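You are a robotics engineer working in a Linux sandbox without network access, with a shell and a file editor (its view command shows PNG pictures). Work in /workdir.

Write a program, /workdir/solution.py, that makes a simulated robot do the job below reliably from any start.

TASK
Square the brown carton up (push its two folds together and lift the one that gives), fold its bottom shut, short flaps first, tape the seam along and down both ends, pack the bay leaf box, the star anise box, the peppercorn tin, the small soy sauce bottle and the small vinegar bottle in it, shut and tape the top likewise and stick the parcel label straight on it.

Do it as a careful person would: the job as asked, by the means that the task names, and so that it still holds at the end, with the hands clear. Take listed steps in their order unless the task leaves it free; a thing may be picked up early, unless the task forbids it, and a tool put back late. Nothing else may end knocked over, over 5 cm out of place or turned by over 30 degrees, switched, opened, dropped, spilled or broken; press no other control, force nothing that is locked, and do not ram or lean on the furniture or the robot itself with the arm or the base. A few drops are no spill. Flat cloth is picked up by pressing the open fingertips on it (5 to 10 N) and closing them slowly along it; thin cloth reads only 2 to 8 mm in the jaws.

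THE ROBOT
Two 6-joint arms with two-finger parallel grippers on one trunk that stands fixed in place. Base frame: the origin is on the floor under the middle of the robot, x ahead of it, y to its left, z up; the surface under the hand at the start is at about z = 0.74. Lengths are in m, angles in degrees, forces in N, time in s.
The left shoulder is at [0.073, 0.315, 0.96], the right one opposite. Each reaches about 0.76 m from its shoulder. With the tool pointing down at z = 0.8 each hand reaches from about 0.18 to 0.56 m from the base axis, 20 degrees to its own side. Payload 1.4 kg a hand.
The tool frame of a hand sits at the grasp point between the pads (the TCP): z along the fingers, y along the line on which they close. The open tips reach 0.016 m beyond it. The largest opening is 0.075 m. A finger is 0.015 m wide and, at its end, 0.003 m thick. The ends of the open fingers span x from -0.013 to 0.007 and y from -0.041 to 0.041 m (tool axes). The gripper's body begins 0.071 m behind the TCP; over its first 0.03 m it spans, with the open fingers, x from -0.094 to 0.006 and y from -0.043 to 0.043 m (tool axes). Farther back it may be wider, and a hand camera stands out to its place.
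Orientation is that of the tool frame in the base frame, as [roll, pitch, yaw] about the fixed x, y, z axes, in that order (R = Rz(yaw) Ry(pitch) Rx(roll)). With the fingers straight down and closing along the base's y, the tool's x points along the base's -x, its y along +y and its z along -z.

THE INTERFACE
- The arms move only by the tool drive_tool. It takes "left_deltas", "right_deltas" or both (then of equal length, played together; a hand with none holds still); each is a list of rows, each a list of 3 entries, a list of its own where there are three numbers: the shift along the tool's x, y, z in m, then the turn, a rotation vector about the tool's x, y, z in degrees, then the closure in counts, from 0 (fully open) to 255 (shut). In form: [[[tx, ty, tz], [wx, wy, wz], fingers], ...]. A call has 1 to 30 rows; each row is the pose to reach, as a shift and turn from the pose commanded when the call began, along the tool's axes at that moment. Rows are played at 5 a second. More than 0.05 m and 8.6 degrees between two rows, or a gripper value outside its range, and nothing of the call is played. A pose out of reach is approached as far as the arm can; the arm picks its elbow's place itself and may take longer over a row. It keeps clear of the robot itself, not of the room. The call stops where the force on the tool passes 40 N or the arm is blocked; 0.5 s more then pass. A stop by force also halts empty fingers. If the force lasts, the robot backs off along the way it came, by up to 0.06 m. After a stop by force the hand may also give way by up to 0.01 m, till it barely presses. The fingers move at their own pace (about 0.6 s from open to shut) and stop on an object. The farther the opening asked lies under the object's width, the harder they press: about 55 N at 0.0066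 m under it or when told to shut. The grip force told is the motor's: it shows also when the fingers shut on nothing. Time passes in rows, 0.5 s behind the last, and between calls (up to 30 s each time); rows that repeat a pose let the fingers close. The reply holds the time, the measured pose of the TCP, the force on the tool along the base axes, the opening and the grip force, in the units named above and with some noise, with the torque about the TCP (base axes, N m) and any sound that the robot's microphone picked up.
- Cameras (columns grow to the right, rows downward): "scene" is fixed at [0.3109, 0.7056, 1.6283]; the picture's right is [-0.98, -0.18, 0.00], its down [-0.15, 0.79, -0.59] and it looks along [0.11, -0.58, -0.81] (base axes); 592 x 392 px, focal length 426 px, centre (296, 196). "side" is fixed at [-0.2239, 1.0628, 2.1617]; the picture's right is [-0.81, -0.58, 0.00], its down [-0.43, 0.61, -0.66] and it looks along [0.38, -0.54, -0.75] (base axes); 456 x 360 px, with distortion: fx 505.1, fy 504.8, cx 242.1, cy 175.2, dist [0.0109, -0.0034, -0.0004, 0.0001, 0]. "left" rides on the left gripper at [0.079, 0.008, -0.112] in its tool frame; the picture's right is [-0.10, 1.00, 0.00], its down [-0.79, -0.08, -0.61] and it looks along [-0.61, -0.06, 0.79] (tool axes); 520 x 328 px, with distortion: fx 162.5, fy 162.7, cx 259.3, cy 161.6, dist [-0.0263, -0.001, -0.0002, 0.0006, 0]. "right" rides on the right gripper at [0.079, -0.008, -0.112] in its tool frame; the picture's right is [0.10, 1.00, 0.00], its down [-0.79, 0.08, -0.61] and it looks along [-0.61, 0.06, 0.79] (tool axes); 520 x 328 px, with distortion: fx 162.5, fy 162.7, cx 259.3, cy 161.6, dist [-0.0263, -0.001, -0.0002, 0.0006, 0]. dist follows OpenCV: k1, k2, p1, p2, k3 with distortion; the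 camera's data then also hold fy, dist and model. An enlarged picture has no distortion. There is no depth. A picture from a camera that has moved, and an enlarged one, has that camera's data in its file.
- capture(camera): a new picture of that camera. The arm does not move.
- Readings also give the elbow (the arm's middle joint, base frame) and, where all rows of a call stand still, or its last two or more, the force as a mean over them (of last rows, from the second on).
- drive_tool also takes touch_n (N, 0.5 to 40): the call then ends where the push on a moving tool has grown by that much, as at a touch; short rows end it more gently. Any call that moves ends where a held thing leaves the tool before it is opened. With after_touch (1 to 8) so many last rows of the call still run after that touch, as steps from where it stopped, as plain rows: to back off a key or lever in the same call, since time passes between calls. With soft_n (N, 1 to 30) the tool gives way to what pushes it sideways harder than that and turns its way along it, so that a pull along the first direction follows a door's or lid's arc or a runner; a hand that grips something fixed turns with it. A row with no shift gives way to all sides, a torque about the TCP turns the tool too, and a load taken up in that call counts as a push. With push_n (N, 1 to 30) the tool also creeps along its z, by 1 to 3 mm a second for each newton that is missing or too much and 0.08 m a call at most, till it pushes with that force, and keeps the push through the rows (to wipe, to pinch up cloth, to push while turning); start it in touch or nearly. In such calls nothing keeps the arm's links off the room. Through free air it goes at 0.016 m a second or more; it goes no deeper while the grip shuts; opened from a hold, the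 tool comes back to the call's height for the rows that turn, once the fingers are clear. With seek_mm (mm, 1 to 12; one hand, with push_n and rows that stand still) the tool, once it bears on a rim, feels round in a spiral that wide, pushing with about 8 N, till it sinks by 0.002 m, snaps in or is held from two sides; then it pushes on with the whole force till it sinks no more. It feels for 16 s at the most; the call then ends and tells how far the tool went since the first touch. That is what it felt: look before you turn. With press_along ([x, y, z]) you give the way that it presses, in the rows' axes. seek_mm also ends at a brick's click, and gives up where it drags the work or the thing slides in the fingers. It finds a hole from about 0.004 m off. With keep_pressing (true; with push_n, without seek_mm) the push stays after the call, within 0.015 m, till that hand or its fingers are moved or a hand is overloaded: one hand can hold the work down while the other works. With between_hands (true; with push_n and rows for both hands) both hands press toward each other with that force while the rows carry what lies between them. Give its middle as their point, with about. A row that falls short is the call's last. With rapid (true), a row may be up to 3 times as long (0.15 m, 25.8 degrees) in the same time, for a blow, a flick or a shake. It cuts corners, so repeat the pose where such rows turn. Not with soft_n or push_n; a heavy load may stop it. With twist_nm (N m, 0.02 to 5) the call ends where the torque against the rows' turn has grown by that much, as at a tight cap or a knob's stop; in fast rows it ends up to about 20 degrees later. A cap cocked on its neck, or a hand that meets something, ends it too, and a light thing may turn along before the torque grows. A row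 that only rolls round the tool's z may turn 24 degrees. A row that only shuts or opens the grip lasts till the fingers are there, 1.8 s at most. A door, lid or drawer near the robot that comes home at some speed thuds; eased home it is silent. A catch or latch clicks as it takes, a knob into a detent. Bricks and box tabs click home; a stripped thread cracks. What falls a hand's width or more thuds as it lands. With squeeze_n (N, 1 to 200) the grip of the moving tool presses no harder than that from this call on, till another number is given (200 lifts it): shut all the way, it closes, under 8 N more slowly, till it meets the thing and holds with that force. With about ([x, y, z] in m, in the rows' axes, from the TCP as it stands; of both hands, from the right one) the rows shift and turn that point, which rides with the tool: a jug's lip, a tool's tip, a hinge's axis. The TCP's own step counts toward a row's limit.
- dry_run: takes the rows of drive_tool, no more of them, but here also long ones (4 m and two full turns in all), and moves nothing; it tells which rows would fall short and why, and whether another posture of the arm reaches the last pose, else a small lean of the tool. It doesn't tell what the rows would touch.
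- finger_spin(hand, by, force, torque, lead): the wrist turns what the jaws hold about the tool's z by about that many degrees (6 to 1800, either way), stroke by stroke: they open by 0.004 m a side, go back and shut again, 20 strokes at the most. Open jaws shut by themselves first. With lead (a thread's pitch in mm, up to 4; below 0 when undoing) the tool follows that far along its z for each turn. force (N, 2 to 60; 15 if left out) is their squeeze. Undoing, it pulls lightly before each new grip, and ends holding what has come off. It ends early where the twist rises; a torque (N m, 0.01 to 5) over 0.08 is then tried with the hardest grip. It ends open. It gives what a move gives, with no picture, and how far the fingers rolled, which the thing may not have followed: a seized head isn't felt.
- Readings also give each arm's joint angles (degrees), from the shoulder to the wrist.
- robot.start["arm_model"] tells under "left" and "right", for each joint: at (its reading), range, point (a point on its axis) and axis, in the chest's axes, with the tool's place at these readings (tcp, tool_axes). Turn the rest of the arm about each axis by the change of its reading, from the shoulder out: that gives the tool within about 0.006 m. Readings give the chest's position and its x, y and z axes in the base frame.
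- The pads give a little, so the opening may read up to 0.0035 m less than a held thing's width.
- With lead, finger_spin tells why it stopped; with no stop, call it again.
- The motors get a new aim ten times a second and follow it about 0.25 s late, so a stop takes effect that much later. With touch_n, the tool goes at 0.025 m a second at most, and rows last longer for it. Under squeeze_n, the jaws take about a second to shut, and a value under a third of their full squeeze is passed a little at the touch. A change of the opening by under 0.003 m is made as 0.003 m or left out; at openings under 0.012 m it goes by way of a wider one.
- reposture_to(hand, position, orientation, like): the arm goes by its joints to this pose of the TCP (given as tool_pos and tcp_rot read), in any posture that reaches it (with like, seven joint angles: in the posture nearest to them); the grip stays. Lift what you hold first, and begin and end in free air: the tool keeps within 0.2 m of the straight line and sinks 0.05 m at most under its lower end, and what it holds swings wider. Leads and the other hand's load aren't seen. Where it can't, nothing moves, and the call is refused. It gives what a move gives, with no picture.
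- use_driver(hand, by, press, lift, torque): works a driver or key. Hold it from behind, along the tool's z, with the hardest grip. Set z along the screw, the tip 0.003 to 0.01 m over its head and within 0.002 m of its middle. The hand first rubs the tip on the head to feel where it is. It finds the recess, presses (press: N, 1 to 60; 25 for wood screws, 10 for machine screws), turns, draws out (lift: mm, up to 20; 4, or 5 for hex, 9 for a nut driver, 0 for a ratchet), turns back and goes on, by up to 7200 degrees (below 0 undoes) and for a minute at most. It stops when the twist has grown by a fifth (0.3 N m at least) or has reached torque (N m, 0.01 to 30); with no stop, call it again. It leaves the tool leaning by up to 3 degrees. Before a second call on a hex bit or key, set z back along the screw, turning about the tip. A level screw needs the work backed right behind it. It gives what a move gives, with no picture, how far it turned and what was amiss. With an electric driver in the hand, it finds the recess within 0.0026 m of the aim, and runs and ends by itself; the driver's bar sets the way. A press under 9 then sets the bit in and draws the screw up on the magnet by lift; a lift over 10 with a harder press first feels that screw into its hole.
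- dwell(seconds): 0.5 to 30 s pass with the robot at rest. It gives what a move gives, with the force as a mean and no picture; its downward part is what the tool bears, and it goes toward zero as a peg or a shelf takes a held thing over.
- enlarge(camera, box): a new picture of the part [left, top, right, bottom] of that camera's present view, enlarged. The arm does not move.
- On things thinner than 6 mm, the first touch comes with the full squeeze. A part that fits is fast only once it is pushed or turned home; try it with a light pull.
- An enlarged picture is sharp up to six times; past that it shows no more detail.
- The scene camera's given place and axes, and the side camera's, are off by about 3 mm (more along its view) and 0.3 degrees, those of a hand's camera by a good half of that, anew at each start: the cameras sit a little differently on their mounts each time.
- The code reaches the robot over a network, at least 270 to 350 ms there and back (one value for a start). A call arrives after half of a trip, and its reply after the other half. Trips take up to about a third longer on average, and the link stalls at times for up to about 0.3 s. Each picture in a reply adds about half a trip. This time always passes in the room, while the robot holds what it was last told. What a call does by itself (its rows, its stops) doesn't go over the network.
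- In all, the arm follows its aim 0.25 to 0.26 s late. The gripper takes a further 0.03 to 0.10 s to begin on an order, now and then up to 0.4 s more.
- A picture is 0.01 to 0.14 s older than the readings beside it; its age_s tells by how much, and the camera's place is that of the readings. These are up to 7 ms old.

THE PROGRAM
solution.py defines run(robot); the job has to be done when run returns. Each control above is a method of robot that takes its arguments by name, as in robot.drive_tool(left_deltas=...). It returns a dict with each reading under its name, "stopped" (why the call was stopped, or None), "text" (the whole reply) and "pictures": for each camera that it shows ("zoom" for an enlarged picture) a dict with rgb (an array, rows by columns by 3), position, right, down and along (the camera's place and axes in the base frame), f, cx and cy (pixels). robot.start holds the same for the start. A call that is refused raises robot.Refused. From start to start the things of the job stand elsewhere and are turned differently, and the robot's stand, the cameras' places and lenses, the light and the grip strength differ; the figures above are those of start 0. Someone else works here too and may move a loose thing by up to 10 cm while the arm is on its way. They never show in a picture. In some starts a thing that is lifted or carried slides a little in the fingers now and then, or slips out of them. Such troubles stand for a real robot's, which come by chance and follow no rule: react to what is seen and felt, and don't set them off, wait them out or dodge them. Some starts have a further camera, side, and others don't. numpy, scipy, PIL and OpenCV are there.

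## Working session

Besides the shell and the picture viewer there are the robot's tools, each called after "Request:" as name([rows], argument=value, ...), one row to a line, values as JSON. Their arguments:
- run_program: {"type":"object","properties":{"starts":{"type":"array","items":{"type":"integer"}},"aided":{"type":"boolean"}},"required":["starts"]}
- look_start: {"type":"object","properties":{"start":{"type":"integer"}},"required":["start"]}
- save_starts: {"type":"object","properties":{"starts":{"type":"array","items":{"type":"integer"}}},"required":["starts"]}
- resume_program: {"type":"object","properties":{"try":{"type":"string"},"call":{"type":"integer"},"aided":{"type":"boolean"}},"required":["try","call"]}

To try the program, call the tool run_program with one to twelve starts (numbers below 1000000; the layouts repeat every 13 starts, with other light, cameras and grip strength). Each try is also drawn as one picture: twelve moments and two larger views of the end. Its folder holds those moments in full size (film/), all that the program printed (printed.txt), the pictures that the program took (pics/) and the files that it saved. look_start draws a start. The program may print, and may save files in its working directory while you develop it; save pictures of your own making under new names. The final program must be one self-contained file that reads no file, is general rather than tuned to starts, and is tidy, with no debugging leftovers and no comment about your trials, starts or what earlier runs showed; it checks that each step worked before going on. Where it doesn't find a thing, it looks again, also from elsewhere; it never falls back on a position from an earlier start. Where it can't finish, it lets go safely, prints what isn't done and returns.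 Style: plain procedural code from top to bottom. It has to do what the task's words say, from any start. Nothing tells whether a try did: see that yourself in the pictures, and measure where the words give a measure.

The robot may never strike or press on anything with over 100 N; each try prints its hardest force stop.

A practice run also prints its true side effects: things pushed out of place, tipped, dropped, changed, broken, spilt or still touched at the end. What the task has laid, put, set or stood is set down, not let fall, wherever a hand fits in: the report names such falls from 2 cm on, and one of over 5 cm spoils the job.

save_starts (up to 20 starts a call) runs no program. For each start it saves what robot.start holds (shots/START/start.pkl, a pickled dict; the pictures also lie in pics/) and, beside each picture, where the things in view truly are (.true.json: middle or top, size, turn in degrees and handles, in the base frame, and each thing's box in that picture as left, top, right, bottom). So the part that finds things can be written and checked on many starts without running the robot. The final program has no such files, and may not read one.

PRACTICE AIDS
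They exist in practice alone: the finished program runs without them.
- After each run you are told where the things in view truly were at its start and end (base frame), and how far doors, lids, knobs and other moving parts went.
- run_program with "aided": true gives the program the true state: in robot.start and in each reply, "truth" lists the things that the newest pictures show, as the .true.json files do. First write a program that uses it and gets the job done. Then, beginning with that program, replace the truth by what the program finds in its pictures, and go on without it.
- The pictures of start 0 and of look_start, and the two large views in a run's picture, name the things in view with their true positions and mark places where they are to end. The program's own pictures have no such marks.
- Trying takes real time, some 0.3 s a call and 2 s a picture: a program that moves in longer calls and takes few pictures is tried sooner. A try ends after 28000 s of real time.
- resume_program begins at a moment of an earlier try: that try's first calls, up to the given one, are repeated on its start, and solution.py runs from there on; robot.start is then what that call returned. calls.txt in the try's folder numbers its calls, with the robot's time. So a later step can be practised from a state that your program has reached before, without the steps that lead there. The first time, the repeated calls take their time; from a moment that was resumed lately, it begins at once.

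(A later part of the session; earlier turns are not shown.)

```bash
cd /workdir; cat new/g_sight.py new/h_gun.py new/i_open.py
```

```text
# ---------------------------------------------------------------- finding the squared carton by its edges

def edge_maps(picture):
    """For a fine and a coarse search, and eight directions each: how much more of an edge there is at a pixel than round about."""
    if "edges" not in picture:
        logs = np.log(cv2.GaussianBlur(picture["rgb"].astype(np.float32), (0, 0), 0.9) + 10)
        shades = np.dstack([logs.mean(2), 1.5 * (logs[..., 0] - logs[..., 2])])
        gx, gy = (cv2.Sobel(shades, cv2.CV_32F, *order) / 8 for order in ((1, 0), (0, 1)))
        fine, coarse = [], []
        for angle in np.arange(8) * 22.5:
            over, along = (np.linalg.norm(float(cos(a)) * gx + float(sin(a)) * gy, axis=2) for a in (angle, angle + 90))
            edge = np.maximum(over - 1.5 * along, 0)
            edge /= edge + 0.025
            wide = cv2.dilate(cv2.GaussianBlur(edge, (0, 0), 1), np.ones((7, 7), np.uint8))
            fine.append(cv2.GaussianBlur(edge, (0, 0), 1.3) - cv2.blur(edge, (31, 31)))
            coarse.append(cv2.GaussianBlur(wide, (0, 0), 1.5) - cv2.blur(wide, (41, 41)))
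        picture["edges"] = np.vstack(fine), np.vstack(coarse)
    return picture["edges"]


def carton_edges(upper, lower):
    """Points on the carton's edges and the edges' directions there, in its own frame."""
    lines = [([a * ON_SIDE, b * END, -HALF[2]], [a * ON_SIDE, b * END, HALF[2]]) for a in (-1, 1) for b in (-1, 1)]
    if upper == SHUT:
        lines += [([x, -END, TOP], [x, END, TOP]) for x in (-TAPE / 2, TAPE / 2)]
    for name, (F, low, high) in panels(upper, lower).items():
        if "wall" not in name:
            angle = (lower if "below" in name else upper)[name.split()[0]]
            rim = apply(F, [[x, CARD / 2 if angle < 70 else CARD, z] for x, z in ((low[0], 0), (low[0], high[2]), (high[0], high[2]), (high[0], 0))])
            lines += (list(zip(rim, rim[1:])) if angle < 70 else []) + ([(rim[0], rim[3])] if angle > 30 else [])
    rows = [np.r_[p, unit(np.subtract(b, a))] for a, b in lines for p in np.linspace(a, b, 2 * round(np.linalg.norm(np.subtract(b, a)) / 0.01) + 1)[1::2]]
    return np.array(rows)


def unhidden(points, eye, upper, lower):
    """Which points, in the carton's frame, none of its panels hides from an eye."""
    free, starts = np.ones(len(points), bool), points + 0.008 * unit(eye - points)
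    for F, low, high in panels(upper, lower).values():
        a, b = apply(inv(F), starts) - CARD / 2 * Y, apply(inv(F), eye) - CARD / 2 * Y
        share = a[:, 1] / (a[:, 1] - b[1] + 1e-9)
        hit = (a + share[:, None] * (b - a))[:, ::2]
        free &= ~((share > 0) & (share < 1) & (hit > np.array(low)[::2] - 0.003).all(1) & (hit < np.array(high)[::2] + 0.003).all(1))
    return free


def edge_match(picture, edges, B, level):
    """For each of many poses of the carton, the sum of the edge map over its edges' points, and how many of them are in sight."""
    places = B[:, None, :3, 3] + edges[:, :3] @ B[:, :3, :3].transpose(0, 2, 1)
    uv, distance = project(picture, places)
    way = project(picture, places + 0.004 * edges[:, 3:] @ B[:, :3, :3].transpose(0, 2, 1))[0] - uv
    weight = (sample(picture["sight"], uv, cv2.INTER_NEAREST) > distance + 0.01) * np.minimum(np.linalg.norm(way, axis=-1) / 3, 1)
    uv[..., 1] += np.round(np.arctan2(-way[..., 0], way[..., 1]) * 8 / math.pi) % 8 * len(picture["rgb"])
    return (weight * sample(edge_maps(picture)[level], uv)).sum(1), weight.sum(1)


def fit_carton(pictures, before, upper, lower):
    """The carton, shifted and turned on the table from where it was before, as it best fits the pictures; its walls' shear; and whether it shows clearly."""
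    edges, loose = carton_edges(upper, lower), upper == lower == OPEN

    def poses(numbers, sheared=True):
        shear = np.eye(3) + sheared * loose * (rot(UP, numbers[:, 3]) - np.eye(3)) * X
        return pose(before[:3, 3] + numbers[:, :3] * (X + Y), rot(UP, numbers[:, 2]) @ before[:3, :3] @ shear)

    def judge(near, level, every=1):
        back = inv(poses(near[None], False)[0])
        shown = [edges[unhidden(edges[:, :3], apply(back, picture["T"][:3, 3]), upper, lower)][::every] for picture in pictures]
        return lambda numbers: np.sum([edge_match(picture, own, poses(numbers), level) for picture, own in zip(pictures, shown) if len(own)], 0)

    tries = np.pad(lattice((-0.126, -0.126), (0.13, 0.13), 0.007, np.arange(-32, 33, 4)), ((0, 0), (0, 1)))
    rough, results = judge(np.zeros(4), 1, 3), []
    for start in [np.zeros(4)] + peaks(tries, np.concatenate([rough(part)[0] for part in np.array_split(tries, 12)]), 4, 0.02):
        for level, spread in [(1, [0.005, 0.005, 3, 6])] * (1 + loose) + [(0, [0.003, 0.003, 1.5, 2.5])]:
            fine = judge(start, level)
            start = best_of(lambda numbers: fine(numbers)[0], start, spread, 4, 80)[0]
        results.append((*fine(start[None])[:, 0], start))
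    total, count, best = max(results, key=lambda result: result[0])
    rival = max([other for other, _, numbers in results if np.linalg.norm((numbers - best)[:3] * [1, 1, 0.002]) > 0.02] + [0])
    S["fit"] = total / (count + 40), 1 - rival / max(total, 1e-6), count  #dbg
    return poses(best[None], False)[0], loose * best[3], total > 0.12 * (count + 40) and rival < 0.87 * total


def find_carton(free=HANDS):
    """Finds the squared carton anew, at need with the free hands looking from elsewhere; tells whether it and the hands have stayed where they were."""
    before, pictures = S["things"]["carton"], []
    for k, radius in enumerate((0.22, 0.32, 0.32)):
        for hand in free if k == 2 else ():
            travel(hand, lookout(hand, before[:3, 3]), room())
        pictures += glance(before[:3, 3], radius)
        B, S["shear"], clear = fit_carton(pictures, before, S["upper"], S["lower"])
        carton_seen(pictures, B, clear)  #dbg
        if clear:
            S["things"]["carton"] = B
            distance, angle = apart(before, B)
            return k < 2 and distance < 0.02 and angle < 10
    raise Trouble("the carton is not to be seen as it should stand")


def bare_spots(pictures):
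    """How many spots along the shut carton's seam and down its ends show no tape; it is warmer in colour than the card beside it."""
    B = S["things"]["carton"]
    spots = np.array([[0, y, TOP, *UP] for y in np.linspace(-0.1, 0.1, 11)] + [[0, s * END, TOP - z, *(s * Y)] for s in (-1, 1) for z in (0.012, 0.022, 0.032, 0.042)])
    places, best = np.stack([apply(B, spots[:, :3] + x * X) for x in (0, -0.045, 0.045)]), np.full(len(spots), -9.0)
    for picture in pictures:
        logs = np.log(cv2.GaussianBlur(picture["rgb"].astype(np.float32), (0, 0), 1.2) + 5)
        warmth = sample(logs[..., 0] - logs[..., 2], project(picture, places)[0])
        seen = in_sight(picture, places).all(0) & ((unit(picture["T"][:3, 3] - places[0]) * (spots[:, 3:] @ B[:3, :3].T)).sum(1) > 0.25)
        best[seen] = np.maximum(best, warmth[0] - warmth[1:].mean(0))[seen]
    log("  tape", (best * 10).round().astype(int))  #dbg
    return ((best > -9) & (best < 0.1)).sum()


# ---------------------------------------------------------------- taking the tape gun and laying it down

def take_gun(grip):
    """Grips the lying gun by its handle and lifts it; returns where it lay."""
    for _ in range(4):
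        travel("right", backed(S["things"]["gun"] @ grip, 0.085), room(), 0.06)
        if not look_again("gun", ["right"]):
            continue
        T = S["things"]["gun"] @ grip
        go("right", backed(T, 0.04), step=0.02)
        settle("right", backed(T, 0.04))
        go("right", told("right") @ pose([0, 0, 0.04]), step=0.015)
        jaws("right", 0.0, squeeze_n=200)
        if 0.018 < width("right") < 0.026:
            G = S["things"].pop("gun")
            S["load"]["right"], S["weight"]["right"] = carried(inv(grip), GUN_BALLS), (GUN_WEIGHT, apply(inv(grip), GUN_MIDDLE))
            log("  gun grip", mm((inv(G) @ here("right"))[:3, 3] - grip[:3, 3]), rotvec(T[:3, :3].T @ here("right")[:3, :3]).round(1), width("right"))  #dbg
            S["told"]["right"] = T
            go("right", moved(T, 0.01 * UP), moved(T, 0.05 * UP), step=0.015)
            return G
        jaws("right", 0.06)
        go("right", backed(T, 0.085))
    raise Trouble("the tape gun could not be gripped")


def lay_gun(G, grip):
    T = G @ grip
    travel("right", moved(T, 0.05 * UP), room())
    go("right", moved(T, 0.012 * UP), step=0.015)
    settle("right", moved(T, 0.012 * UP), 1)
    S["load"]["right"], S["weight"]["right"] = None, (0, NONE)
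    go("right", moved(told("right"), -0.014 * UP), step=0.004)
    jaws("right", 0.06)
    go("right", backed(told("right"), 0.08), step=0.02)
    S["things"]["gun"] = G


def parking_place():
    """A place out of the way where the gun lies so that it can be gripped both for carrying and for work."""
    (near, right), C = S["edges"], S["things"]["carton"]
    G = flat_poses(lattice((near + 0.02, right + 0.05), (0.6, 0.0), 0.02, np.arange(-180, 180, 10)), GUN_LYING)
    balls = G[:, None, :3, 3] + GUN_BALLS[:, :3] @ G[:, :3, :3].transpose(0, 2, 1)
    hub, blocks = G[:, :3, 3] + G[:, :3, :3] @ HUB, room("gun")
    clear = (gaps(balls, blocks[1:] + [block(C, [-0.18, -0.4, 0], [0.14, 0.11, 0.1])]) - GUN_BALLS[:, 3]).min(1)
    aside = np.linalg.norm(balls[..., :2] - [0.46, C[1, 3] - 0.08], axis=2).min(1)
    inside = np.minimum(hub[:, 0] - near, hub[:, 1] - right - 0.02)
    score = np.minimum(np.minimum(clear / 0.035, (inside - 0.03) / 0.04), 1)
    G, score, aside, inside = (v[score > min(0.3, score.max() - 0.1)] for v in (G, score, aside, inside))
    for T in (G @ CARRYING, G @ WORKING, backed(G @ WORKING, 0.085)):
        score = np.minimum(score, ease("right", T, blocks, (), 0.06) / 0.8)
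    k = (score + np.minimum(aside, 0.42) / 0.3 + inside).argmax()
    log("  parking", G[k, :2, 3], round(yaw_of(G[k])), "score", score[k].round(2), "aside", aside[k].round(2))  #dbg
    return G[k]


def park_gun():
    S["gun's home"] = take_gun(CARRYING)
    lay_gun(parking_place(), CARRYING)


def return_gun():
    take_gun(CARRYING)
    lay_gun(S["gun's home"], CARRYING)
    travel("right", rest_pose("right"), room())


# ---------------------------------------------------------------- squaring the carton up and standing it up

FOLD_AXES = {"left": aim([0.3, -0.9, -1], [0, 1, -0.9]), "right": aim([0.3, 0.65, -1], [0, 1, 0.65])}


def beside_fold(hand, y, z):
    return S["things"]["carton"] @ tip_at([-0.02, y, z], FOLD_AXES[hand])


def feel_table():
    """Rests the shut fingertips on the table beside both folds, and puts the arms' measure right by it; returns how high the tips read."""
    outside = {"left": 0.135, "right": -0.287}
    for _ in range(4):
        for hand in ("right", "left"):
            travel(hand, beside_fold(hand, outside[hand], 0.045), room(), 0.0)
        if look_again("carton"):
            break
    for z in (-0.012, -0.022, -0.032):
        together({hand: [beside_fold(hand, outside[hand], z)] for hand in HANDS}, 0.008)
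        if all(tip_of(hand)[2] > TABLE + z + 0.008 for hand in HANDS):
            break
    together({hand: [beside_fold(hand, outside[hand], tip_of(hand)[2] - TABLE - 0.006)] for hand in HANDS}, 0.008)
    log("  touched", z, *[mm(tip_height(here(hand)) - TABLE) for hand in HANDS])  #dbg
    solve_flaws(*S["survey"], [(hand, read_pose(hand), TABLE) for hand in HANDS])
    S["told"] = {hand: truly(hand, S["sent"][hand]) for hand in HANDS}
    pictures = [dict(picture, T=camera_pose(picture)) for picture in S["last seen in"]]
    S["things"]["carton"] = search("carton", pictures, S["things"]["carton"][:3, 3], 0.02)[0]
    return {hand: tip_of(hand)[2] - TABLE for hand in HANDS}


def keep_heights(heights, shifts=dict.fromkeys(HANDS, NONE), tries=1):
    """Shifts the hands and brings their fingertips to these heights above the table."""
    for _ in range(tries):
        misses = {hand: TABLE + heights[hand] - tip_of(hand)[2] for hand in HANDS}
        if tries > 1 and max(map(abs, misses.values())) < 0.0005:
            break
        together({hand: [moved(told(hand), shifts[hand] + misses[hand] * UP)] for hand in HANDS}, 0.005)


def fold_arc(R, angle):
    """The right tool, which met the flat carton's fold at R, where that fold is when the walls have opened by an angle."""
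    C = S["things"]["carton"]
    shift = 0.15 * (1 - cos(angle)) * C[:3, 1] + (0.15 * sin(angle) - 0.017 * min(angle / 90, 1)) * UP
    return pose(R[:3, 3] + shift, rot(C[:3, 0], 0.3 * min(angle, 70)) @ R[:3, :3])


def break_fold(ground, height, force):
    """Pushes the folds together, the right one at a height, and lifts that one; tells how it went and where both tools met the folds."""
    across, heights = S["things"]["carton"][:3, 1], {"left": ground["left"] - 0.0005, "right": ground["right"] + height}
    together({"left": [beside_fold("left", 0.128, heights["left"])], "right": [beside_fold("right", -0.28, heights["right"])]}, 0.008)
    keep_heights(heights, tries=6)
    for _ in range(4):
        keep_heights(heights, {"left": -0.006 * across, "right": 0.008 * across})
    keep_heights(heights, tries=5)
    L, R = here("left"), here("right")

    def span():
        return np.linalg.norm(tip_of("left") - tip_of("right"))

    def squeeze(angle, push):
        together({"left": [pushing("left", L, -0.85 * push * across - 2 * UP)], "right": [pushing("right", fold_arc(R, angle), push * (across - 0.05 * UP))]}, 0.008)
        log("  squeeze", angle, push, mm(tip_of("right") - apply(R, TIP)), mm(tip_of("left") - apply(L, TIP)), "span", mm(span()), truth_line())  #dbg

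    flat = span()
    log("  at folds", *[mm(apply(inv(S["things"]["carton"]), tip_of(hand))) for hand in HANDS], "want", mm(heights["right"]), "span", mm(flat))  #dbg
    outcome = "over" if flat < 0.362 else None
    for angle, push in ((0, 7), (7, 12), (10, force), (22, 0.8 * force), (34, 8)):
        if outcome is None:
            squeeze(angle, push)
            outcome = "over" if flat - span() > 0.012 + angle / 2000 else None
    if outcome is None and flat - span() > 0.011:
        return "open", L, R
    R = moved(R, 0.02 * UP * (outcome == "over"))
    together({"left": [pushing("left", L, -4 * across - 2 * UP)], "right": [pushing("right", R, 3 * across)]}, 0.008)
    together({"left": [L, beside_fold("left", 0.135, 0.02)], "right": [R, beside_fold("right", -0.287, 0.025)]}, 0.008)
    return outcome, L, R


def square_up():
    """Opens the flat carton and leans it far over the other way until its creases keep it square."""
    ground, height, force = feel_table(), 0.0095, 17
    for _ in range(8):
        outcome, L, R = break_fold(ground, height, force)
        if outcome == "open":
            break
        height, force = (height - 0.0015, force) if outcome == "over" else (height + 0.001, 23)
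        look_again("carton")
    else:
        raise Trouble("the carton does not open")
    C = S["things"]["carton"]
    ahead, across = C[:3, 0], C[:3, 1]
    angles = np.linspace(37, 122, 26)
    play({"right": [pushing("right", fold_arc(R, a), max(3, 8 - a / 20) * rot(ahead, -24) @ across) for a in angles],
          "left": [pushing("left", tip_at(apply(L, TIP), rot(ahead, -np.clip(a - 60, 0, 12)) @ L[:3, :3]), -4 * across - 3 * UP) for a in angles]})
    log("  over", mm(tip_of("right") - apply(fold_arc(R, angles[-1]), TIP)), truth_line("over"))  #dbg
    for _ in range(4):
        wait(30)
    play({"right": [fold_arc(R, a) for a in range(115, 50, -6)], "left": [moved(here("left"), 0.003 * k * (across + 1.5 * UP)) for k in range(11)]})
    S["upper"], S["lower"] = dict(OPEN), dict(OPEN)
    S["things"]["carton"] = tipped(apply(C, [0, (inv(C) @ L @ pose(TIP))[1, 3] - 0.113, 0])[:2], yaw_of(C), 0)
    log("  square", truth_line("square"))  #dbg


def stand_up(closed):
    """Hooks the lying carton's highest flap, tips the carton onto its other end and stands it where its flaps can be folded."""
    find_carton()
    B, W = S["things"]["carton"], folding_place(closed)
    options = [(along, slant, flip, tilt) for along in (-0.03, 0, 0.03, 0.06) for slant in (0, 15, 30, 45, 60) for flip in (1, -1) for tilt in (20, 30, 40)]

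    def carton(tip, hooked):
        pivot = B[:2, 3] + B[:2, :2] @ [0, 0] - B[:2, 2] * (closed - closed * cos(tip) + ON_SIDE * sin(tip))
        share = np.clip((tip - hooked) / (90 - hooked), 0, 1)
        share = share * share * (3 - 2 * share)
        yaw = math.degrees(math.atan2(-B[1, 2], -B[0, 2]))
        return tipped(pivot + share * (W[:2, 3] - pivot), yaw + share * (yaw_of(W) - yaw), tip, 0.012 * min(1, 5 * share), closed)

    choices = []
    for hand in HANDS:
        s, blocks = -SIDE[hand], room("carton")
        loose = np.array([flap_grip("far", 0, s * along, s * slant, flip, 0.014, tilt) for along, slant, flip, tilt in options])
        tight = np.array([flap_grip("far", 0, s * along, s * slant, flip, 0.014) for along, slant, flip, _ in options])
        score = np.min([ease(hand, T, blocks + carton_blocks(B, S["upper"], S["lower"], ["far"]), (), 0.05) for T in (B @ loose, backed(B @ loose, 0.06))]
                       + [ease(hand, carton(tip, 30) @ tight, blocks) for tip in (45, 60, 75, 90)], 0)
        choices += [(min(room_left, 0.8) - option[3] / 150 - abs(option[0]) * 2 - option[1] / 400, hand, option, room_left) for option, room_left in zip(options, score)]
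    _, hand, (along, slant, flip, tilt), score = max(choices)
    log("  stand-up", hand, along, slant, flip, tilt, round(score, 2))  #dbg

    def grip(tip):
        return carton(tip, tilt) @ flap_grip("far", 0, -SIDE[hand] * along, -SIDE[hand] * slant, flip, 0.014, max(tilt - tip, 0))

    travel(OTHER[hand], rest_pose(OTHER[hand]), room())
    travel(hand, backed(grip(0), 0.06), room(), 0.05)
    settle(hand, backed(grip(0), 0.06))
    go(hand, told(hand) @ pose([0, 0, 0.06]), step=0.012)
    log("  at flap", mm(tip_of(hand) - apply(grip(0), TIP)), truth_line("at flap"))  #dbg
    for tip in range(10, tilt + 1, 10):
        S["opening"][hand] = 0.012 + 0.04 * sin(tilt - tip) / cos(tilt - tip)
        go(hand, grip(tip - 5), grip(tip), step=0.012)
    log("  hooked", truth_line("hooked"))  #dbg
    jaws(hand, 0.0, squeeze_n=20)
    if not 0.0015 < width(hand) < 0.006:
        raise Trouble("the carton's flap was missed")
    play({hand: [grip(tip) for tip in np.linspace(tilt, 90, 22)[1:]]})
    go(hand, moved(told(hand), -0.014 * UP), step=0.004)
    jaws(hand, 0.03)
    go(hand, backed(told(hand), 0.055), step=0.02)
    S["things"]["carton"] = W
    log("  stood", truth_line("stood"))  #dbg
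```

```bash
cd /workdir; cat new/j_flaps.py new/k_tape.py
```

```text
# ---------------------------------------------------------------- folding the flaps

SHORT_GRIPS = {hand: flap_grip(hand, 0, 0, -30 * SIDE[hand], SIDE[hand], 0.015) for hand in HANDS}
SLIDING_NEEDS = [(hand, T, 0.045, None) for hand in HANDS for T in (SHORT_GRIPS[hand], backed(SHORT_GRIPS[hand], 0.06))]
PAD_GAP = 0.04


def pad_pose(hand, angle, off=0.001):
    """The tool, in the carton's frame, with the pad of its outer finger on the short flap of its side."""
    s = SIDE[hand]
    lean = np.interp(angle, [95, 145], [22, 8]) if hand == "left" else 34
    R = aim([0.13, -s * sin(lean), -cos(lean)], Y)
    place = apply(flap_frame(hand, angle), [-0.028 * s, CARD + off, np.interp(angle, [90, 140], [0.053, 0.043])])
    return tip_at(place, R, TIP + s * PAD_GAP / 2 * Y)


def corner_grip(name, angle, slant):
    """The left hand, in the carton's frame, pinching a long flap at its left corner."""
    s = 1 if name == "near" else -1
    return flap_grip(name, angle, 0.092 * s, slant * s, -s, 0.02)


def good_places(needs, height, yaws, step, avoid=()):
    """Places for the standing carton that leave room for tool poses in its frame, each as (hand, pose or a choice of poses, opening, load).

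    Returns them with the least and the mean of that room."""
    near, blocks = S["edges"][0] - 0.04 * (height == ON_BOTTOM), room("carton")
    B = flat_poses(lattice((0.34, -0.16), (0.55, 0.21), step, yaws), TABLE + height)
    rim = np.vstack([np.linspace([s * 0.08, -0.115, 0], [s * 0.08, 0.115, 0], 7) for s in (-1, 0, 1)]) + (0.012 - height) * UP
    rim = B[:, None, :3, 3] + rim @ B[:, :3, :3].transpose(0, 2, 1)
    score = np.minimum((rim[..., 0].min(1) - near) / 0.025, np.minimum(gaps(rim, blocks[1:] + list(avoid)).min(1) / 0.04, 1))
    total = score.copy()
    for hand, T, opening, load in needs:
        B, score, total = (v[score >= min(0.15, score.max())] for v in (B, score, total))
        own = np.max([ease(hand, B @ one, blocks, (), opening, load) for one in T.reshape(-1, 4, 4)], 0)
        score, total = np.minimum(score, own), total + own
    return B, score, total / (1 + len(needs))


def best_place(needs, height, yaws, further=None, step=0.0125, avoid=()):
    """The best of the good places and the room it leaves; the best few are also judged by the function further."""
    B, score, mean = good_places(needs, height, yaws, step, avoid)
    if further:
        few = np.argsort(-score - mean / 2)[:150:5]
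        B, score, mean = B[few], np.minimum(score[few], [further(T) for T in B[few]]), mean[few]
    k = (score + mean / 2).argmax()
    log("  place", B[k, :2, 3], round(yaw_of(B[k])), "score", score[k].round(2))  #dbg
    return B[k], score[k]


def folding_needs(slant):
    needs = [(hand, T, PAD_GAP, None) for hand in HANDS for T in (SHORT_GRIPS[hand], backed(SHORT_GRIPS[hand], 0.055), pad_pose(hand, 0), pad_pose(hand, 98))]
    needs += [("left", corner_grip(name, angle, slant), 0.004, None) for name in ("far", "near") for angle in (78, 0, 45)]
    return needs + [("left", pad_pose("left", 150), PAD_GAP, None), ("left", backed(corner_grip("near", 0, slant), 0.05), 0.04, None)]


def folding_place(height):
    places = {slant: best_place(folding_needs(slant), height, np.arange(-10, 46, 5)) for slant in (80, 70)}
    S["slant"] = max(places, key=lambda slant: places[slant][1] + slant / 100)
    return places[S["slant"]][0]


def pinch(grips, squeeze):
    """Grips flaps of the standing carton, given for each hand as the tool's pose in the carton's frame."""
    for _ in range(5):
        for hand, grip in grips.items():
            travel(hand, backed(S["things"]["carton"] @ grip, 0.06), room(), 0.045)
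        if not find_carton(grips):
            continue
        goals = {hand: S["things"]["carton"] @ grip for hand, grip in grips.items()}
        together({hand: [backed(T, 0.045), backed(T, 0.004)] for hand, T in goals.items()}, 0.012)
        for hand, T in goals.items():
            settle(hand, T, 4)
        S["opening"].update(dict.fromkeys(grips, 0.0))
        play({hand: [told(hand)] * 2 for hand in grips}, squeeze_n=squeeze)
        log("  pinch", *[(hand, width(hand), mm(tip_of(hand) - apply(T, TIP))) for hand, T in goals.items()], truth_line())  #dbg
        if all(0.0015 < width(hand) < 0.006 for hand in grips):
            return
        let_flaps_go(grips, 0.045)
    raise Trouble("a flap of the carton could not be gripped")


def let_flaps_go(hands, opening):
    S["opening"].update(dict.fromkeys(hands, opening))
    play({hand: [told(hand)] * 2 for hand in hands})
    together({hand: [backed(told(hand), 0.06)] for hand in hands}, 0.015)


def slide_to(W):
    """Pinches both short flaps, which squares the open carton, and slides it to W."""
    pinch(SHORT_GRIPS, 30)
    for T in line(S["things"]["carton"], W, 0.02, 5.0) + [W]:
        servo({hand: effort(T @ SHORT_GRIPS[hand], -1.5 * UP, free=UP) for hand in HANDS})
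    S["things"]["carton"] = W
    log("  placed", mm(W[:3, 3]), round(yaw_of(W)), truth_line("placed"))  #dbg


def push_short_flap(hand, angles, held):
    """Folds the short flap that a hand pinches with the pad of its outer finger, while the other hand holds the carton at the pose held."""
    B = S["things"]["carton"]
    jaws(hand, PAD_GAP)
    go(hand, B @ pad_pose(hand, 0, 0.019), step=0.012)
    S["trim"][hand] = NONE
    for angle in angles:
        force = -np.interp(angle, [0, 12, 40, 75, 100, 140], [0, 1.5, 6.5, 6.5, 5, 5.5]) * (B @ flap_frame(hand, angle))[:3, 1]
        misses = servo({hand: effort(B @ pad_pose(hand, angle), force), OTHER[hand]: effort(held, -2 * UP - force * (X + Y), free=UP)})
        if angle in (48, angles[-1]): log("  push", hand, angle, *[mm(m) for m in misses.values()], truth_line())  #dbg
    S["upper"][hand] = 90


def pinch_long_flap(name):
    """Pinches a long flap at its left corner; returns the tool's pose in that flap's frame."""
    grip = corner_grip(name, 0, S["slant"])
    pinch({"left": grip}, 55)
    B, F = S["things"]["carton"], flap_frame(name, 0)
    miss = (B @ F)[:3, :3].T @ (here("left")[:3, 3] - (B @ grip)[:3, 3])
    S["things"]["carton"] = moved(B, miss[1] * (B @ F)[:3, 1])
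    return moved(inv(F) @ grip, miss * (X + UP))


def roll_long_flap(name, grip, angles, most=0):
    """Turns the long flap that the left hand pinches through angles, pressing the carton down; most is how far it has been bent before."""
    path = []
    for angle in angles:
        most, F = max(most, angle), S["things"]["carton"] @ flap_frame(name, angle)
        moment = max(0, min(0.4, 0.015 * most) - 0.0125 * (most - angle))
        path.append(pushing("left", F @ grip, -18 * moment * UP, F[:3, 0] * moment * (1 - 18 * grip[2, 3] * sin(angle))))
    play({"left": path})
    log("  roll", name, angle, mm(here("left")[:3, 3] - (F @ grip)[:3, 3]), rotvec((F @ grip)[:3, :3].T @ here("left")[:3, :3]).round(), truth_line())  #dbg
    S["upper"][name] = angle


def crease_long_flap(name, grip, start):
    roll_long_flap(name, grip, np.arange(start, 81, 2.5))
    wait(10)
    roll_long_flap(name, grip, np.arange(76, 45, -3), 80)


def fold_flaps(height):
    """Folds the standing carton's upper short flaps in and creases the long ones, which stay half shut, and takes it to where it is taped."""
    find_carton()
    W, then_to = folding_place(height), taping_place(height)
    slide_to(W)
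    push_short_flap("left", (0, 12, 24, 36, 48, 62, 76, 90, 105, 120, 134, 146, 150), W @ SHORT_GRIPS["right"])
    wait(12)
    together({"left": [W @ pad_pose("left", angle) for angle in (120, 95, 70)] + [backed(W @ pad_pose("left", 70), 0.06)],
              "right": [W @ SHORT_GRIPS["right"]]}, 0.015)
    grip = pinch_long_flap("far")
    push_short_flap("right", (0, 12, 24, 36, 48, 62, 76, 90, 100), S["things"]["carton"] @ flap_frame("far", 0) @ grip)
    roll_long_flap("far", grip, np.arange(2.5, 46, 2.5))
    go("right", backed(told("right"), 0.09), step=0.015)
    travel("right", rest_pose("right"), room())
    crease_long_flap("far", grip, 47.5)
    let_flaps_go(["left"], 0.025)
    grip = pinch_long_flap("near")
    crease_long_flap("near", grip, 2.5)
    play({"left": [T @ flap_frame("near", 46) @ grip for T in line(S["things"]["carton"], then_to, 0.008, 2.5)]})
    S["things"]["carton"] = then_to
    let_flaps_go(["left"], 0.025)
    log("  folded", truth_line("folded"))  #dbg


# ---------------------------------------------------------------- taping a seam


TAPE_DOWN = 0.058
GUN_WAY = [(-END - 0.035, TOP - TAPE_DOWN, 86), (-END - ROLLER_RADIUS, TOP + 0.02, 86), (0.0, TOP + ROLLER_RADIUS, 75),
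           (0.07, TOP + ROLLER_RADIUS, 40), (END + ROLLER_RADIUS, TOP, 40), (END + ROLLER_RADIUS, TOP - TAPE_DOWN, 40)]
STEADIES = np.array([tip_at([x, y, TOP], leaning(way, tilt, roll)) for x in (0.035, 0.048, 0.06) for y in (0.05, 0.01, -0.03) for way in (-120, -150)
                     for tilt in (38, 48) for roll in range(-180, 180, 30)])


def on_roof(above):
    """The left hand, in the carton's frame, with a fingertip on each long flap."""
    return tip_at([0, 0.08, TOP + above], aim([0, -sin(47), -cos(47)], X))


def gun_outline(B, *stop):
    T = B @ rolling(*stop) @ WORKING
    return np.vstack([outline("right", T), carried(B @ rolling(*stop), GUN_BALLS)])


def steadying(B):
    """The left hand's pose for holding the carton down beside the seam while the gun is at its left end, and the room it has."""
    balls = np.vstack([gun_outline(B, *stop) for stop in GUN_WAY[3:]])
    blocks = room("carton", "gun") + carton_blocks(B, SHUT, SHUT)
    score = np.min([ease("left", T, blocks, balls) for T in (B @ STEADIES, moved(B @ STEADIES, 0.04 * UP))], 0)
    k = (np.minimum(score, 0.65) + 0.2 * score + STEADIES[:, :2, 3] @ [-8, 2]).argmax()
    return STEADIES[k], score[k]


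def taping_place(height):
    load = carried(inv(WORKING), GUN_BALLS)
    needs = [("right", rolling(*stop) @ WORKING, 0.022, load) for stop in GUN_WAY[::-1]]
    needs += [("left", T, 0.045, None) for T in (on_roof(0), on_roof(0.09), backed(corner_grip("near", 46, S["slant"]), 0.06))]

    def between_hands(B):
        first = ease("left", B @ on_roof(0)[None], (), np.vstack([gun_outline(B, *stop) for stop in GUN_WAY[:3]]), 0.045)[0]
        log("     ", B[:2, 3], round(yaw_of(B)), first.round(2), steadying(B)[1].round(2)) if S.get("verbose") else None  #dbg
        return min(first, steadying(B)[1])

    return best_place(needs, height, np.arange(45, 71, 5), between_hands)[0]


def press_roof():
    """Presses both long flaps shut with the left hand, and keeps them so."""
    for _ in range(4):
        travel("left", S["things"]["carton"] @ on_roof(0.095), room(), WIDE)
        if find_carton(["left"]):
            break
    B = S["things"]["carton"]
    go("left", B @ on_roof(0.065), step=0.015)
    for above, force, S["opening"]["left"] in ((0.055, 0, WIDE), (0.04, 2, WIDE), (0.03, 7, WIDE), (0.02, 11, 0.065), (0.01, 14, 0.055), (0, 17, 0.045), (0, 17, 0.045)):
        miss = servo({"left": effort(B @ on_roof(above), -force * UP, free=UP * (above == 0))})["left"]
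    log("  roof", mm(miss), truth_line("roof"))  #dbg
    if abs(miss[2]) > 0.012:
        raise Trouble("the long flaps do not lie flat")
    S["upper"] = dict(SHUT)


def roll_to(y, z, slope, way, force):
    """Takes the gun's roller to y and z over the seam, pushing along a way; returns the y and z where it has got to."""
    B = S["things"]["carton"]
    G, way = B @ rolling(y, z, slope), B[:3, :3] @ way
    T = G @ WORKING
    moment = np.cross(apply(G, ROLLER) - T[:3, 3], force * way)
    S["trim"]["right"] = S["trim"]["right"] - way * (way @ S["trim"]["right"])
    miss = servo({"right": effort(T, force * way, moment, way, apply(inv(WORKING), ROLLER))}, 0.012)["right"] @ B[:3, :3]
    log("  roll", mm([y, z]), round(slope), round(force, 1), "at", mm(miss + [0, y, z]), "trim", mm(S["trim"]["right"] @ B[:3, :3]), true_roller(), said())  #dbg
    return np.array([y, z]) + miss[1:]


def lay_strip():
    """Lays one strip of tape up the carton's right end, along the seam and down its left end."""
    lay = take_gun(WORKING)
    press_roof()
    B, low, rim, level = S["things"]["carton"], TOP - TAPE_DOWN, END + ROLLER_RADIUS, TOP + ROLLER_RADIUS
    travel("right", B @ rolling(*GUN_WAY[0]) @ WORKING, room())
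    for y in (-rim - 0.02, -rim - 0.008):
        roll_to(y, low, 86, NONE, 0)
    for force in (2, 5, 5):
        wall = roll_to(-rim, low, 86, Y, force)[0]
    for z in np.arange(low + 0.01, TOP + 0.04, 0.01):
        y = roll_to(wall, z, 86, Y, np.interp(z, [TOP - 0.03, TOP], [5, 3]))[0]
        if y > wall + 0.012:
            break
    for y in np.linspace(y, 0.0, 6):
        roll_to(y, level, np.interp(y, [-0.1, -0.03], [86, 75]), -UP, 5)
    truth_line("half")  #dbg
    go("left", here("left"), backed(here("left"), 0.1), step=0.015)
    travel("left", rest_pose("left"), room(), 0.0)
    for y in np.linspace(0.0, 0.07, 5)[1:]:
        top = roll_to(y, level, np.interp(y, [0, 0.07], [75, 40]), -UP, 5)[1]
    hold = B @ steadying(B)[0]
    travel("left", moved(hold, 0.04 * UP), room())
    for above, force in ((0.015, 0), (0, 6), (0, 16)):
        servo({"left": effort(moved(hold, above * UP), -force * UP, free=UP * (above == 0))})
    for y in np.arange(0.085, rim + 0.04, 0.008):
        wall, z = roll_to(y, top, 40, -UP, 3.5)
        if z < top - 0.008:
            break
    truth_line("edge")  #dbg
    for z in np.linspace(z, top - level + low, 6):
        wall = roll_to(wall, z, 40, -Y, 4.5)[0]
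    truth_line("down")  #dbg
    for slope in (48, 56, 64):
        roll_to(wall, z, slope, -Y, 4.5)
    truth_line("cut")  #dbg
    roll_to(wall + 0.02, z, 50, NONE, 0)
    go("left", here("left"), backed(here("left"), 0.08), step=0.015)
    travel("left", rest_pose("left"), room())
    go("right", B @ rolling(wall + 0.03, TOP + 0.07, 50) @ WORKING, step=0.015)
    lay_gun(lay, WORKING)


def tape_seam():
    for _ in range(3):
        lay_strip()
        B = S["things"]["carton"]
        travel("right", lookout("right", apply(B, [0, -END, 0.03]), -B[:3, 1]), room())
        find_carton()
        pictures = glance(S["things"]["carton"][:3, 3])
        for picture in pictures: keep("taped", picture["rgb"])  #dbg
        if bare_spots(pictures) < 2:
            return
    raise Trouble("the tape does not lie all along the seam")
```

```bash
cd /workdir; cat new/l_turn.py new/m_pack.py
```

```text
# ---------------------------------------------------------------- turning the carton over

PIVOT, HEEL = np.array([0.0, 0.078, HALF[2] - 0.018]), np.array([0.0, 0.003 - HALF[1], -ON_FLAPS])
REACH = np.linalg.norm(PIVOT - HEEL)
ON_END = pose([0, 0, END - ON_FLAPS], rot(X, 90))


def nips(hand):
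    """Tool poses, in a level frame on the axis that the carton swings about, with a corner of the lower pad on a long wall and the other finger above it."""
    s, poses, corners = SIDE[hand], [], []
    for skew, tilt, roll in itertools.product((-45, -30, -15, 15, 30, 45), (50, 60, 70), (-105, -90, -75, 75, 90, 105)):
        R = leaning(90 + 90 * s + skew, tilt, roll)
        if WIDE * abs(R[2, 1]) > 0.056 and abs(R[0, 0]) > 0.24:
            corners.append(TIP + [-0.01 * s * np.sign(R[0, 0]), -WIDE / 2 * np.sign(R[2, 1]), 0])
            poses.append(tip_at(s * ON_SIDE * X, R, corners[-1]))
    return np.array(poses), np.array(corners)


def swing(B, then):
    """The way of that level frame, for a carton that stands at B and is to lie on its end where it would stand at then."""
    first, heel = B @ pose(PIVOT), apply(then @ ON_END, HEEL) * (X + Y) + TABLE * UP
    arc = [pose(heel + REACH * (cos(a) * UP - sin(a) * then[:3, 1]), then[:3, :3]) for a in np.linspace(0, math.degrees(math.acos((PIVOT[1] + END - 0.004) / REACH)), 7)]
    top = moved(first, (TABLE + REACH + 0.012 - first[2, 3]) * UP)
    return [first] + line(first, top, 0.02) + line(top, moved(arc[0], 0.012 * UP), 0.03, 8.0) + arc[1:]


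def upturned(B):
    return B @ pose(NONE, rot(X, 180))


def tumble(B, W, n):
    """Poses of the carton, just clear of the table, from lying on an end to standing at W."""
    corners = np.array(list(itertools.product([0], [-END, END], [-ON_BOTTOM, ON_FLAPS])))
    path = []
    for s in np.linspace(0, 1, n):
        R = rot(UP, s * wrap(yaw_of(W) - yaw_of(B))) @ B[:3, :3] @ rot(X, 90 * s)
        path.append(pose([*(B[:2, 3] + s * (W[:2, 3] - B[:2, 3])), TABLE + 0.015 - (corners @ R[2]).min()], R))
    return path


def end_grips():
    """Poses on the open carton's long flaps at which the hand keeps clear of the other flaps."""
    grips, own = [], hand_balls(0.045)
    for name, along, slant, flip in itertools.product(("far", "near"), np.arange(-0.06, 0.07, 0.02), range(-40, 41, 10), (1, -1)):
        T = flap_grip(name, 0, along, slant, flip, 0.02)
        if (gaps(apply(T, own[:, :3]), carton_blocks(pose(), OPEN, SHUT, [name])) - own[:, 3]).min() > 0.02:
            grips.append(T)
    return np.array(grips)


END_GRIPS = end_grips()


def room_for_end_grips(B):
    blocks = room("carton")
    return np.array([np.minimum(*[ease(hand, T, blocks, (), 0.045) for T in (B @ END_GRIPS, backed(B @ END_GRIPS, 0.06))]) for hand in HANDS])


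def landings():
    """Places from which the carton can be slid on, with the room that each hand has at each for each of the END_GRIPS."""
    W, score, _ = good_places(SLIDING_NEEDS, ON_BOTTOM, np.arange(-15, 46, 15), 0.04)
    W = W[score > min(0.7, score.max() - 0.1)]
    return W, np.array([room_for_end_grips(T) for T in W])


def end_grip(B, W, there):
    """The room, the hand, its pose on a long flap and the landing for standing the carton up from its end."""
    score, blocks, choices = np.minimum(there, room_for_end_grips(B)), room("carton"), []
    flaw = 2 * np.abs(END_GRIPS[:, 1, 3]) - 0.2 * np.abs(END_GRIPS[:, 2, 2]) + 0.4 * np.linalg.norm(W[:, :2, 3] - B[:2, 3], axis=1)[:, None, None]
    for w, h, k in zip(*np.unravel_index(np.argsort(flaw - np.minimum(score, 0.8), None)[:60:3], score.shape)):
        least = min(score[w, h, k], ease(HANDS[h], np.array(tumble(B, W[w], 7)) @ END_GRIPS[k], blocks).min())
        choices.append((min(least, 0.8) - flaw[w, 0, k], least, HANDS[h], END_GRIPS[k], W[w]))
    return max(choices, key=lambda choice: choice[0])[1:]


def nip_options(B):
    """For each hand the nips that it has room for on the carton standing at B: their poses, their corners and that room."""
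    blocks, options = room("carton"), {}
    for hand in HANDS:
        poses, corners = nips(hand)
        score = np.min([ease(hand, B @ pose(PIVOT + shift) @ poses, blocks, (), WIDE) for shift in (0.03 * SIDE[hand] * X, NONE, 0.1 * UP)], 0)
        options[hand] = [v[score > min(0.5, score.max() - 0.1)] for v in (poses, corners, score)]
    return options


def nip_scores(options, way):
    blocks = room("carton")
    return {hand: np.min([first] + [ease(hand, T @ poses, blocks, (), WIDE) for T in way[::-3][:4]], 0) for hand, (poses, _, first) in options.items()}


def carry(goal, way_of):
    """Nips the standing carton high up between two pads, takes it along way_of(where it stands, the place that goal chooses) and returns that place."""
    for _ in range(4):
        B = S["things"]["carton"]
        options = nip_options(B)
        then = goal(B, options)
        grips = {hand: [v[score.argmax()] for v in options[hand][:2]] for hand, score in nip_scores(options, way_of(B, then)).items()}
        log("  nip room", [score.max().round(2) for score in nip_scores(options, way_of(B, then)).values()])  #dbg
        for hand, (T, _) in grips.items():
            travel(hand, B @ pose(PIVOT + 0.035 * SIDE[hand] * X + 0.01 * UP) @ T, room(), WIDE)
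        if find_carton():
            break
    way = way_of(S["things"]["carton"], then)

    def nip(F, force, off=0.0):
        out = {hand: SIDE[hand] * F[:3, 0] for hand in HANDS}
        misses = servo({hand: effort(moved(F @ T, off * out[hand]), -force * out[hand], np.cross(F[:3, :3] @ T[:3, :3] @ corner, -force * out[hand]), out[hand] * (force > 0), corner)
                        for hand, (T, corner) in grips.items()}, 0.012)
        if max(np.abs(m).max() for m in misses.values()) > 0.012: log("  nip", mm(F[:3, 3]), force, *[mm(m @ F[:3, :3]) for m in misses.values()])  #dbg

    for force, off in ((0, 0.02), (0, 0.01), (0, 0.006), (3, 0), (8, 0)):
        nip(way[0], force, off)
    for F in way[1:]:
        nip(F, 8)
    for force, off in ((3, 0), (0, 0.01), (0, 0.04)):
        nip(way[-1], force, off)
    return then


def end_place(B, options, W, there):
    """Where the carton that stands at B is best laid on its end."""
    def further(then):
        score, _, _, landing = end_grip(upturned(then @ ON_END), W, there)
        fuss = np.add(apart(B, then), apart(then, landing)) @ [0.25, 0.0008]
        return min(*[score.max() for score in nip_scores(options, swing(B, then)).values()], score, 0.75) - fuss

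    needs, places = [(hand, inv(B) @ swing(B, B)[-1] @ options[hand][0], WIDE, None) for hand in HANDS], []
    for hand, score in zip(HANDS, there.max(0)):
        ends = backed(upturned(ON_END) @ END_GRIPS[score > min(0.7, score.max() - 0.05)][::3], 0.06)
        places.append(best_place([(hand, ends, 0.045, None)] + needs, ON_FLAPS, np.arange(30, 131, 10), further, 0.025))
    return max(places, key=lambda place: place[1])[0]


def lay_on_end(W, there):
    """Lifts the carton so that it swings between the two pads, and lowers it onto its right end."""
    then = carry(lambda B, options: end_place(B, options, W, there), swing)
    S["things"]["carton"], S["upper"], S["lower"] = upturned(then @ ON_END), dict(OPEN), dict(SHUT)


def stand_from_end(W, there):
    """Pinches a long flap of the carton that lies on its end, and stands it on its bottom."""
    find_carton()
    score, hand, grip, W = end_grip(S["things"]["carton"], W, there)
    log("  end grip", hand, round(score, 2), mm(grip[:3, 3]), grip[:3, 2])  #dbg
    travel(OTHER[hand], rest_pose(OTHER[hand]), room())
    pinch({hand: grip}, 55)
    play({hand: [T @ grip for T in tumble(S["things"]["carton"], W, 25)]})
    log("  in air", truth_line("in air"))  #dbg
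    go(hand, moved(W @ grip, -0.003 * UP), step=0.004)
    S["things"]["carton"] = W
    let_flaps_go([hand], 0.03)
    log("  stood", mm(W[:3, 3]), round(yaw_of(W)), truth_line("stood"))  #dbg


def turn_over():
    find_carton()
    W, there = landings()
    lay_on_end(W, there)
    stand_from_end(W, there)
    slide_to(packing_place())
    let_flaps_go(HANDS, 0.03)



# ---------------------------------------------------------------- packing

PAD, FLOOR = np.array([-0.004, 0.0, 0.006]), CARD - HALF[2]
HOLDS = {"bay leaf box": (0.022, 0.048, 14), "star anise box": (0.029, 0.045, 14), "peppercorn tin": (0.044, 0.05, 20),
         "small soy sauce bottle": (0.078, 0.025, 25), "small vinegar bottle": (0.078, 0.025, 25)}


def good_grip(name, lean, along=0.0, tilt=0.0):
    """The tool's pose in the frame of one of the goods, closing across it and leaning toward its -y."""
    return tip_at([0, along, HOLDS[name][0] - GOODS[name]["size"][2] / 2], rot(Y, tilt) @ leaning(-90, lean), PAD)


def slots():
    """For each of the goods its pose in the carton as it is let go, and the grip that gets it there.

    All keep out of the left end, which the short flap there swings through."""
    def by_reach(*names):
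        return sorted(names, key=lambda name: np.linalg.norm((S["things"][name][:3, 3] - ARM["left"]["point"][0])[:2]) if name in S["things"] else 0)

    (lower, upper), (near, far), places = by_reach(*list(GOODS)[:2]), by_reach(*list(GOODS)[3:]), {}
    for name, x, y, z, tilt, lean in (("peppercorn tin", -0.04, -0.072, 0, 17, 43), (near, 0.025, 0.016, -CARD, -4, -7), (lower, 0.031, None, 0, -14, 40),
                                      (far, -0.03, 0.008, -CARD, 6, -4), (upper, 0.029, None, GOODS[lower]["size"][2], -12, 40)):
        size = GOODS[name]["size"]
        middle = y or max(-0.067, size[1] / 2 + 0.009 - HALF[1])
        P = pose([x, middle, FLOOR + z + size[0] / 2 * sin(abs(tilt))], rot(Y, tilt)) @ pose(size[2] / 2 * UP)
        places[name] = P, good_grip(name, lean, 0 if y else -0.067 - middle)
    return places


def entry(P, grip):
    """Poses of the tool from over the flaps down to a slot; a steep hand leans more while it is high up, where the wrist would be at its end."""
    T, rise = P @ grip, ON_FLAPS + 0.025 - P[2, 3] + np.linalg.norm(grip[:3, 3]) / 2 + 0.02
    more = max(0, 24 + math.degrees(math.asin(grip[1, 2])))
    return [tip_at(apply(T, PAD) + height * UP, rot(X, -more * ramp(height, 0.07, rise)) @ T[:3, :3], PAD) for height in (rise, 0.75 * rise, 0.5 * rise, 0.25 * rise, 0.012, 0.003, 0)]


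def good_balls(name):
    x, y, z = GOODS[name]["size"] / 2
    return np.array([[0, b * (y - x), c * max(z - x, 0), 1.15 * x] for b in (-1, 1) for c in (-1, 1)])


def ways_to_take(name, grips):
    """The frames that one of the goods can be given where it stands, each with each of the grips, and the room that the hand has for them."""
    T = S["things"][name]
    frames = np.repeat(T @ pose(NONE, rot(UP, np.arange(0.0, 360, 10 if GOODS[name]["round"] else 180))), len(grips), 0)
    grips = np.tile(grips, (len(frames) // len(grips), 1, 1))
    blocks = room(name)
    score = np.min([ease("left", moved(frames @ grips, above * UP), blocks, (), HOLDS[name][1] + 0.02) for above in (0, 0.04, 0.09)], 0)
    return frames, grips, score


def any_grips(name):
    grips = np.array([good_grip(name, lean, along, tilt) for lean in range(-10, 56, 5) for along in ([0] if GOODS[name]["round"] else (-0.012, 0, 0.012)) for tilt in (0, -14, 14)])
    return grips, 1.2 * np.abs(grips[:, 2, 1])


def take_good(name, grips, flaws):
    """Grips one of the goods with the best of some grips and lifts it; returns that grip."""
    _, wide, squeeze = HOLDS[name]
    for _ in range(5):
        frames, options, score = ways_to_take(name, grips)
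        k = (np.minimum(score, 0.75) + 0.1 * score - np.resize(flaws, len(score))).argmax()
        log("  take", name, "score", score[k].round(2), "tool", (frames[k] @ options[k])[:3, 2])  #dbg
        travel("left", moved(frames[k] @ options[k], 0.085 * UP), room(), WIDE)
        if not look_again(name, ["left"]):
            continue
        now = S["things"][name]
        T = pose(now[:3, 3], rot(UP, 0 if GOODS[name]["round"] else wrap(yaw_of(now) - yaw_of(frames[k]), 180)) @ frames[k][:3, :3]) @ options[k]
        S["opening"]["left"] = min(wide + 0.024, WIDE)
        go("left", moved(T, 0.035 * UP), step=0.015)
        settle("left", moved(T, 0.035 * UP))
        go("left", moved(told("left"), -0.035 * UP), step=0.01)
        settle("left", T, 3)
        jaws("left", 0.0, squeeze_n=squeeze)
        log("  took", width("left"), mm(tip_of("left") - apply(T, TIP)))  #dbg
        if -0.006 < width("left") - wide < 0.009:
            S["things"].pop(name)
            S["load"]["left"] = carried(inv(options[k]), good_balls(name))
            go("left", moved(T, 0.01 * UP), moved(T, 0.1 * UP), step=0.02)
            return options[k]
        jaws("left", min(wide + 0.024, WIDE))
        go("left", moved(T, 0.09 * UP), step=0.02)
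    raise Trouble(f"the {name} could not be gripped")


def put_good(name, P, way):
    """Takes what the left hand holds along a way of tool poses to the pose P, lets it go and comes back."""
    for T in way[:1] + way[:-1]:
        miss = servo({"left": effort(T)}, 0.015)["left"]
        if np.abs(miss).max() > 0.005: log("  down", mm(T[2, 3] - way[-1][2, 3]), mm(miss), width("left"))  #dbg
    servo({"left": effort(way[-1], -1.5 * UP, free=UP)})
    log("  put", mm(tip_of("left") - apply(way[-1], TIP)), width("left"))  #dbg
    jaws("left", width("left") + 0.01)
    S["load"]["left"], S["things"][name] = None, pose(P[:3, 3], rot(UP, yaw_of(P)))
    for T in way[-3::-1]:
        servo({"left": effort(T)}, 0.02)


def staging_place(name, grips):
    """A free place on the table where one of the goods can be both put down and taken with these grips."""
    size, blocks = GOODS[name]["size"], room() + [block(S["things"]["tray"], [-0.095, -0.155, -0.012], [0.095, 0.155, 0.02])]
    P = flat_poses(lattice((S["edges"][0] + 0.06, -0.1), (0.58, 0.68), 0.025, np.arange(0, 360, 15)), TABLE + size[2] / 2)
    score = (gaps(P[:, :3, 3], blocks[1:]) - size[1] / 2) / 0.04
    for grip, above in itertools.product(grips, (0, 0.1)):
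        P, score = P[score > 0.3], score[score > 0.3]
        score = np.minimum(score, ease("left", moved(P @ grip, above * UP), blocks[:-1], (), WIDE))
    return P[score.argmax()]


def pack_good(name, P, grip):
    if ways_to_take(name, grip[None])[2].max() < 0.45:
        first = take_good(name, *any_grips(name))
        aside = staging_place(name, [first, grip])
        log("  staging", mm(aside[:2, 3]))  #dbg
        way = [moved(aside @ first, height * UP) for height in (0.09, 0.04, 0.012, 0.003, 0)]
        travel("left", way[0], room())
        put_good(name, aside, way)
    take_good(name, grip[None], [0])
    for _ in range(4):
        travel("left", S["things"]["carton"] @ entry(P, grip)[0], room())
        if find_carton(["left"]):
            break
    put_good(name, S["things"]["carton"] @ P, [S["things"]["carton"] @ T for T in entry(P, grip)])
    shot(name, "left"); log("  in", name, mm(apply(inv(true_carton()), D["recent"][name]["centre"] + D["shift"]) - P[:3, 3]) if name in D["recent"] else "", truth_line())  #dbg


def next_good(places):
    """Of the goods still to be packed, the one that is freest to take; the upper box waits for the lower."""
    lowest_box = min(GOODS, key=lambda name: places[name][0][2, 3] if name in places and not GOODS[name]["round"] else 9)
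    ready = [name for name in places if GOODS[name]["round"] or name == lowest_box]
    scores = [max(min(ways_to_take(name, places[name][1][None])[2].max(), 0.7), min(ways_to_take(name, any_grips(name)[0])[2].max(), 0.7) - 0.25) for name in ready]
    return ready[np.argmax(scores)]


def pack():
    travel("right", rest_pose("right"), room())
    places = slots()
    while places:
        name = next_good(places)
        pack_good(name, *places.pop(name))
    for name in GOODS:
        S["things"].pop(name)
    travel("left", rest_pose("left"), room())


def packing_place():
    """Where the open carton can be packed without being in the way of the goods, and both its short flaps can be gripped."""
    places, blocks = slots(), room("carton", *GOODS)
    takes = [frames @ grips for name in places if name in S["things"] for frames, grips, _ in [ways_to_take(name, np.array([good_grip(name, lean) for lean in (10, 25, 40)]))]]

    def further(B):
        return min([ease("left", T, blocks + [block(B, [-ON_SIDE, -END, -0.1], [ON_SIDE, END, ON_FLAPS])], (), WIDE, spare=0.03).max() for T in takes] + [1])

    needs = [("left", entry(P, grip)[k], HOLDS[name][1] + 0.01, None) for name, (P, grip) in places.items() for k in (-1, 2, 0)]
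    return best_place(needs + SLIDING_NEEDS, ON_BOTTOM, np.arange(10, 81, 10), further)[0]
```

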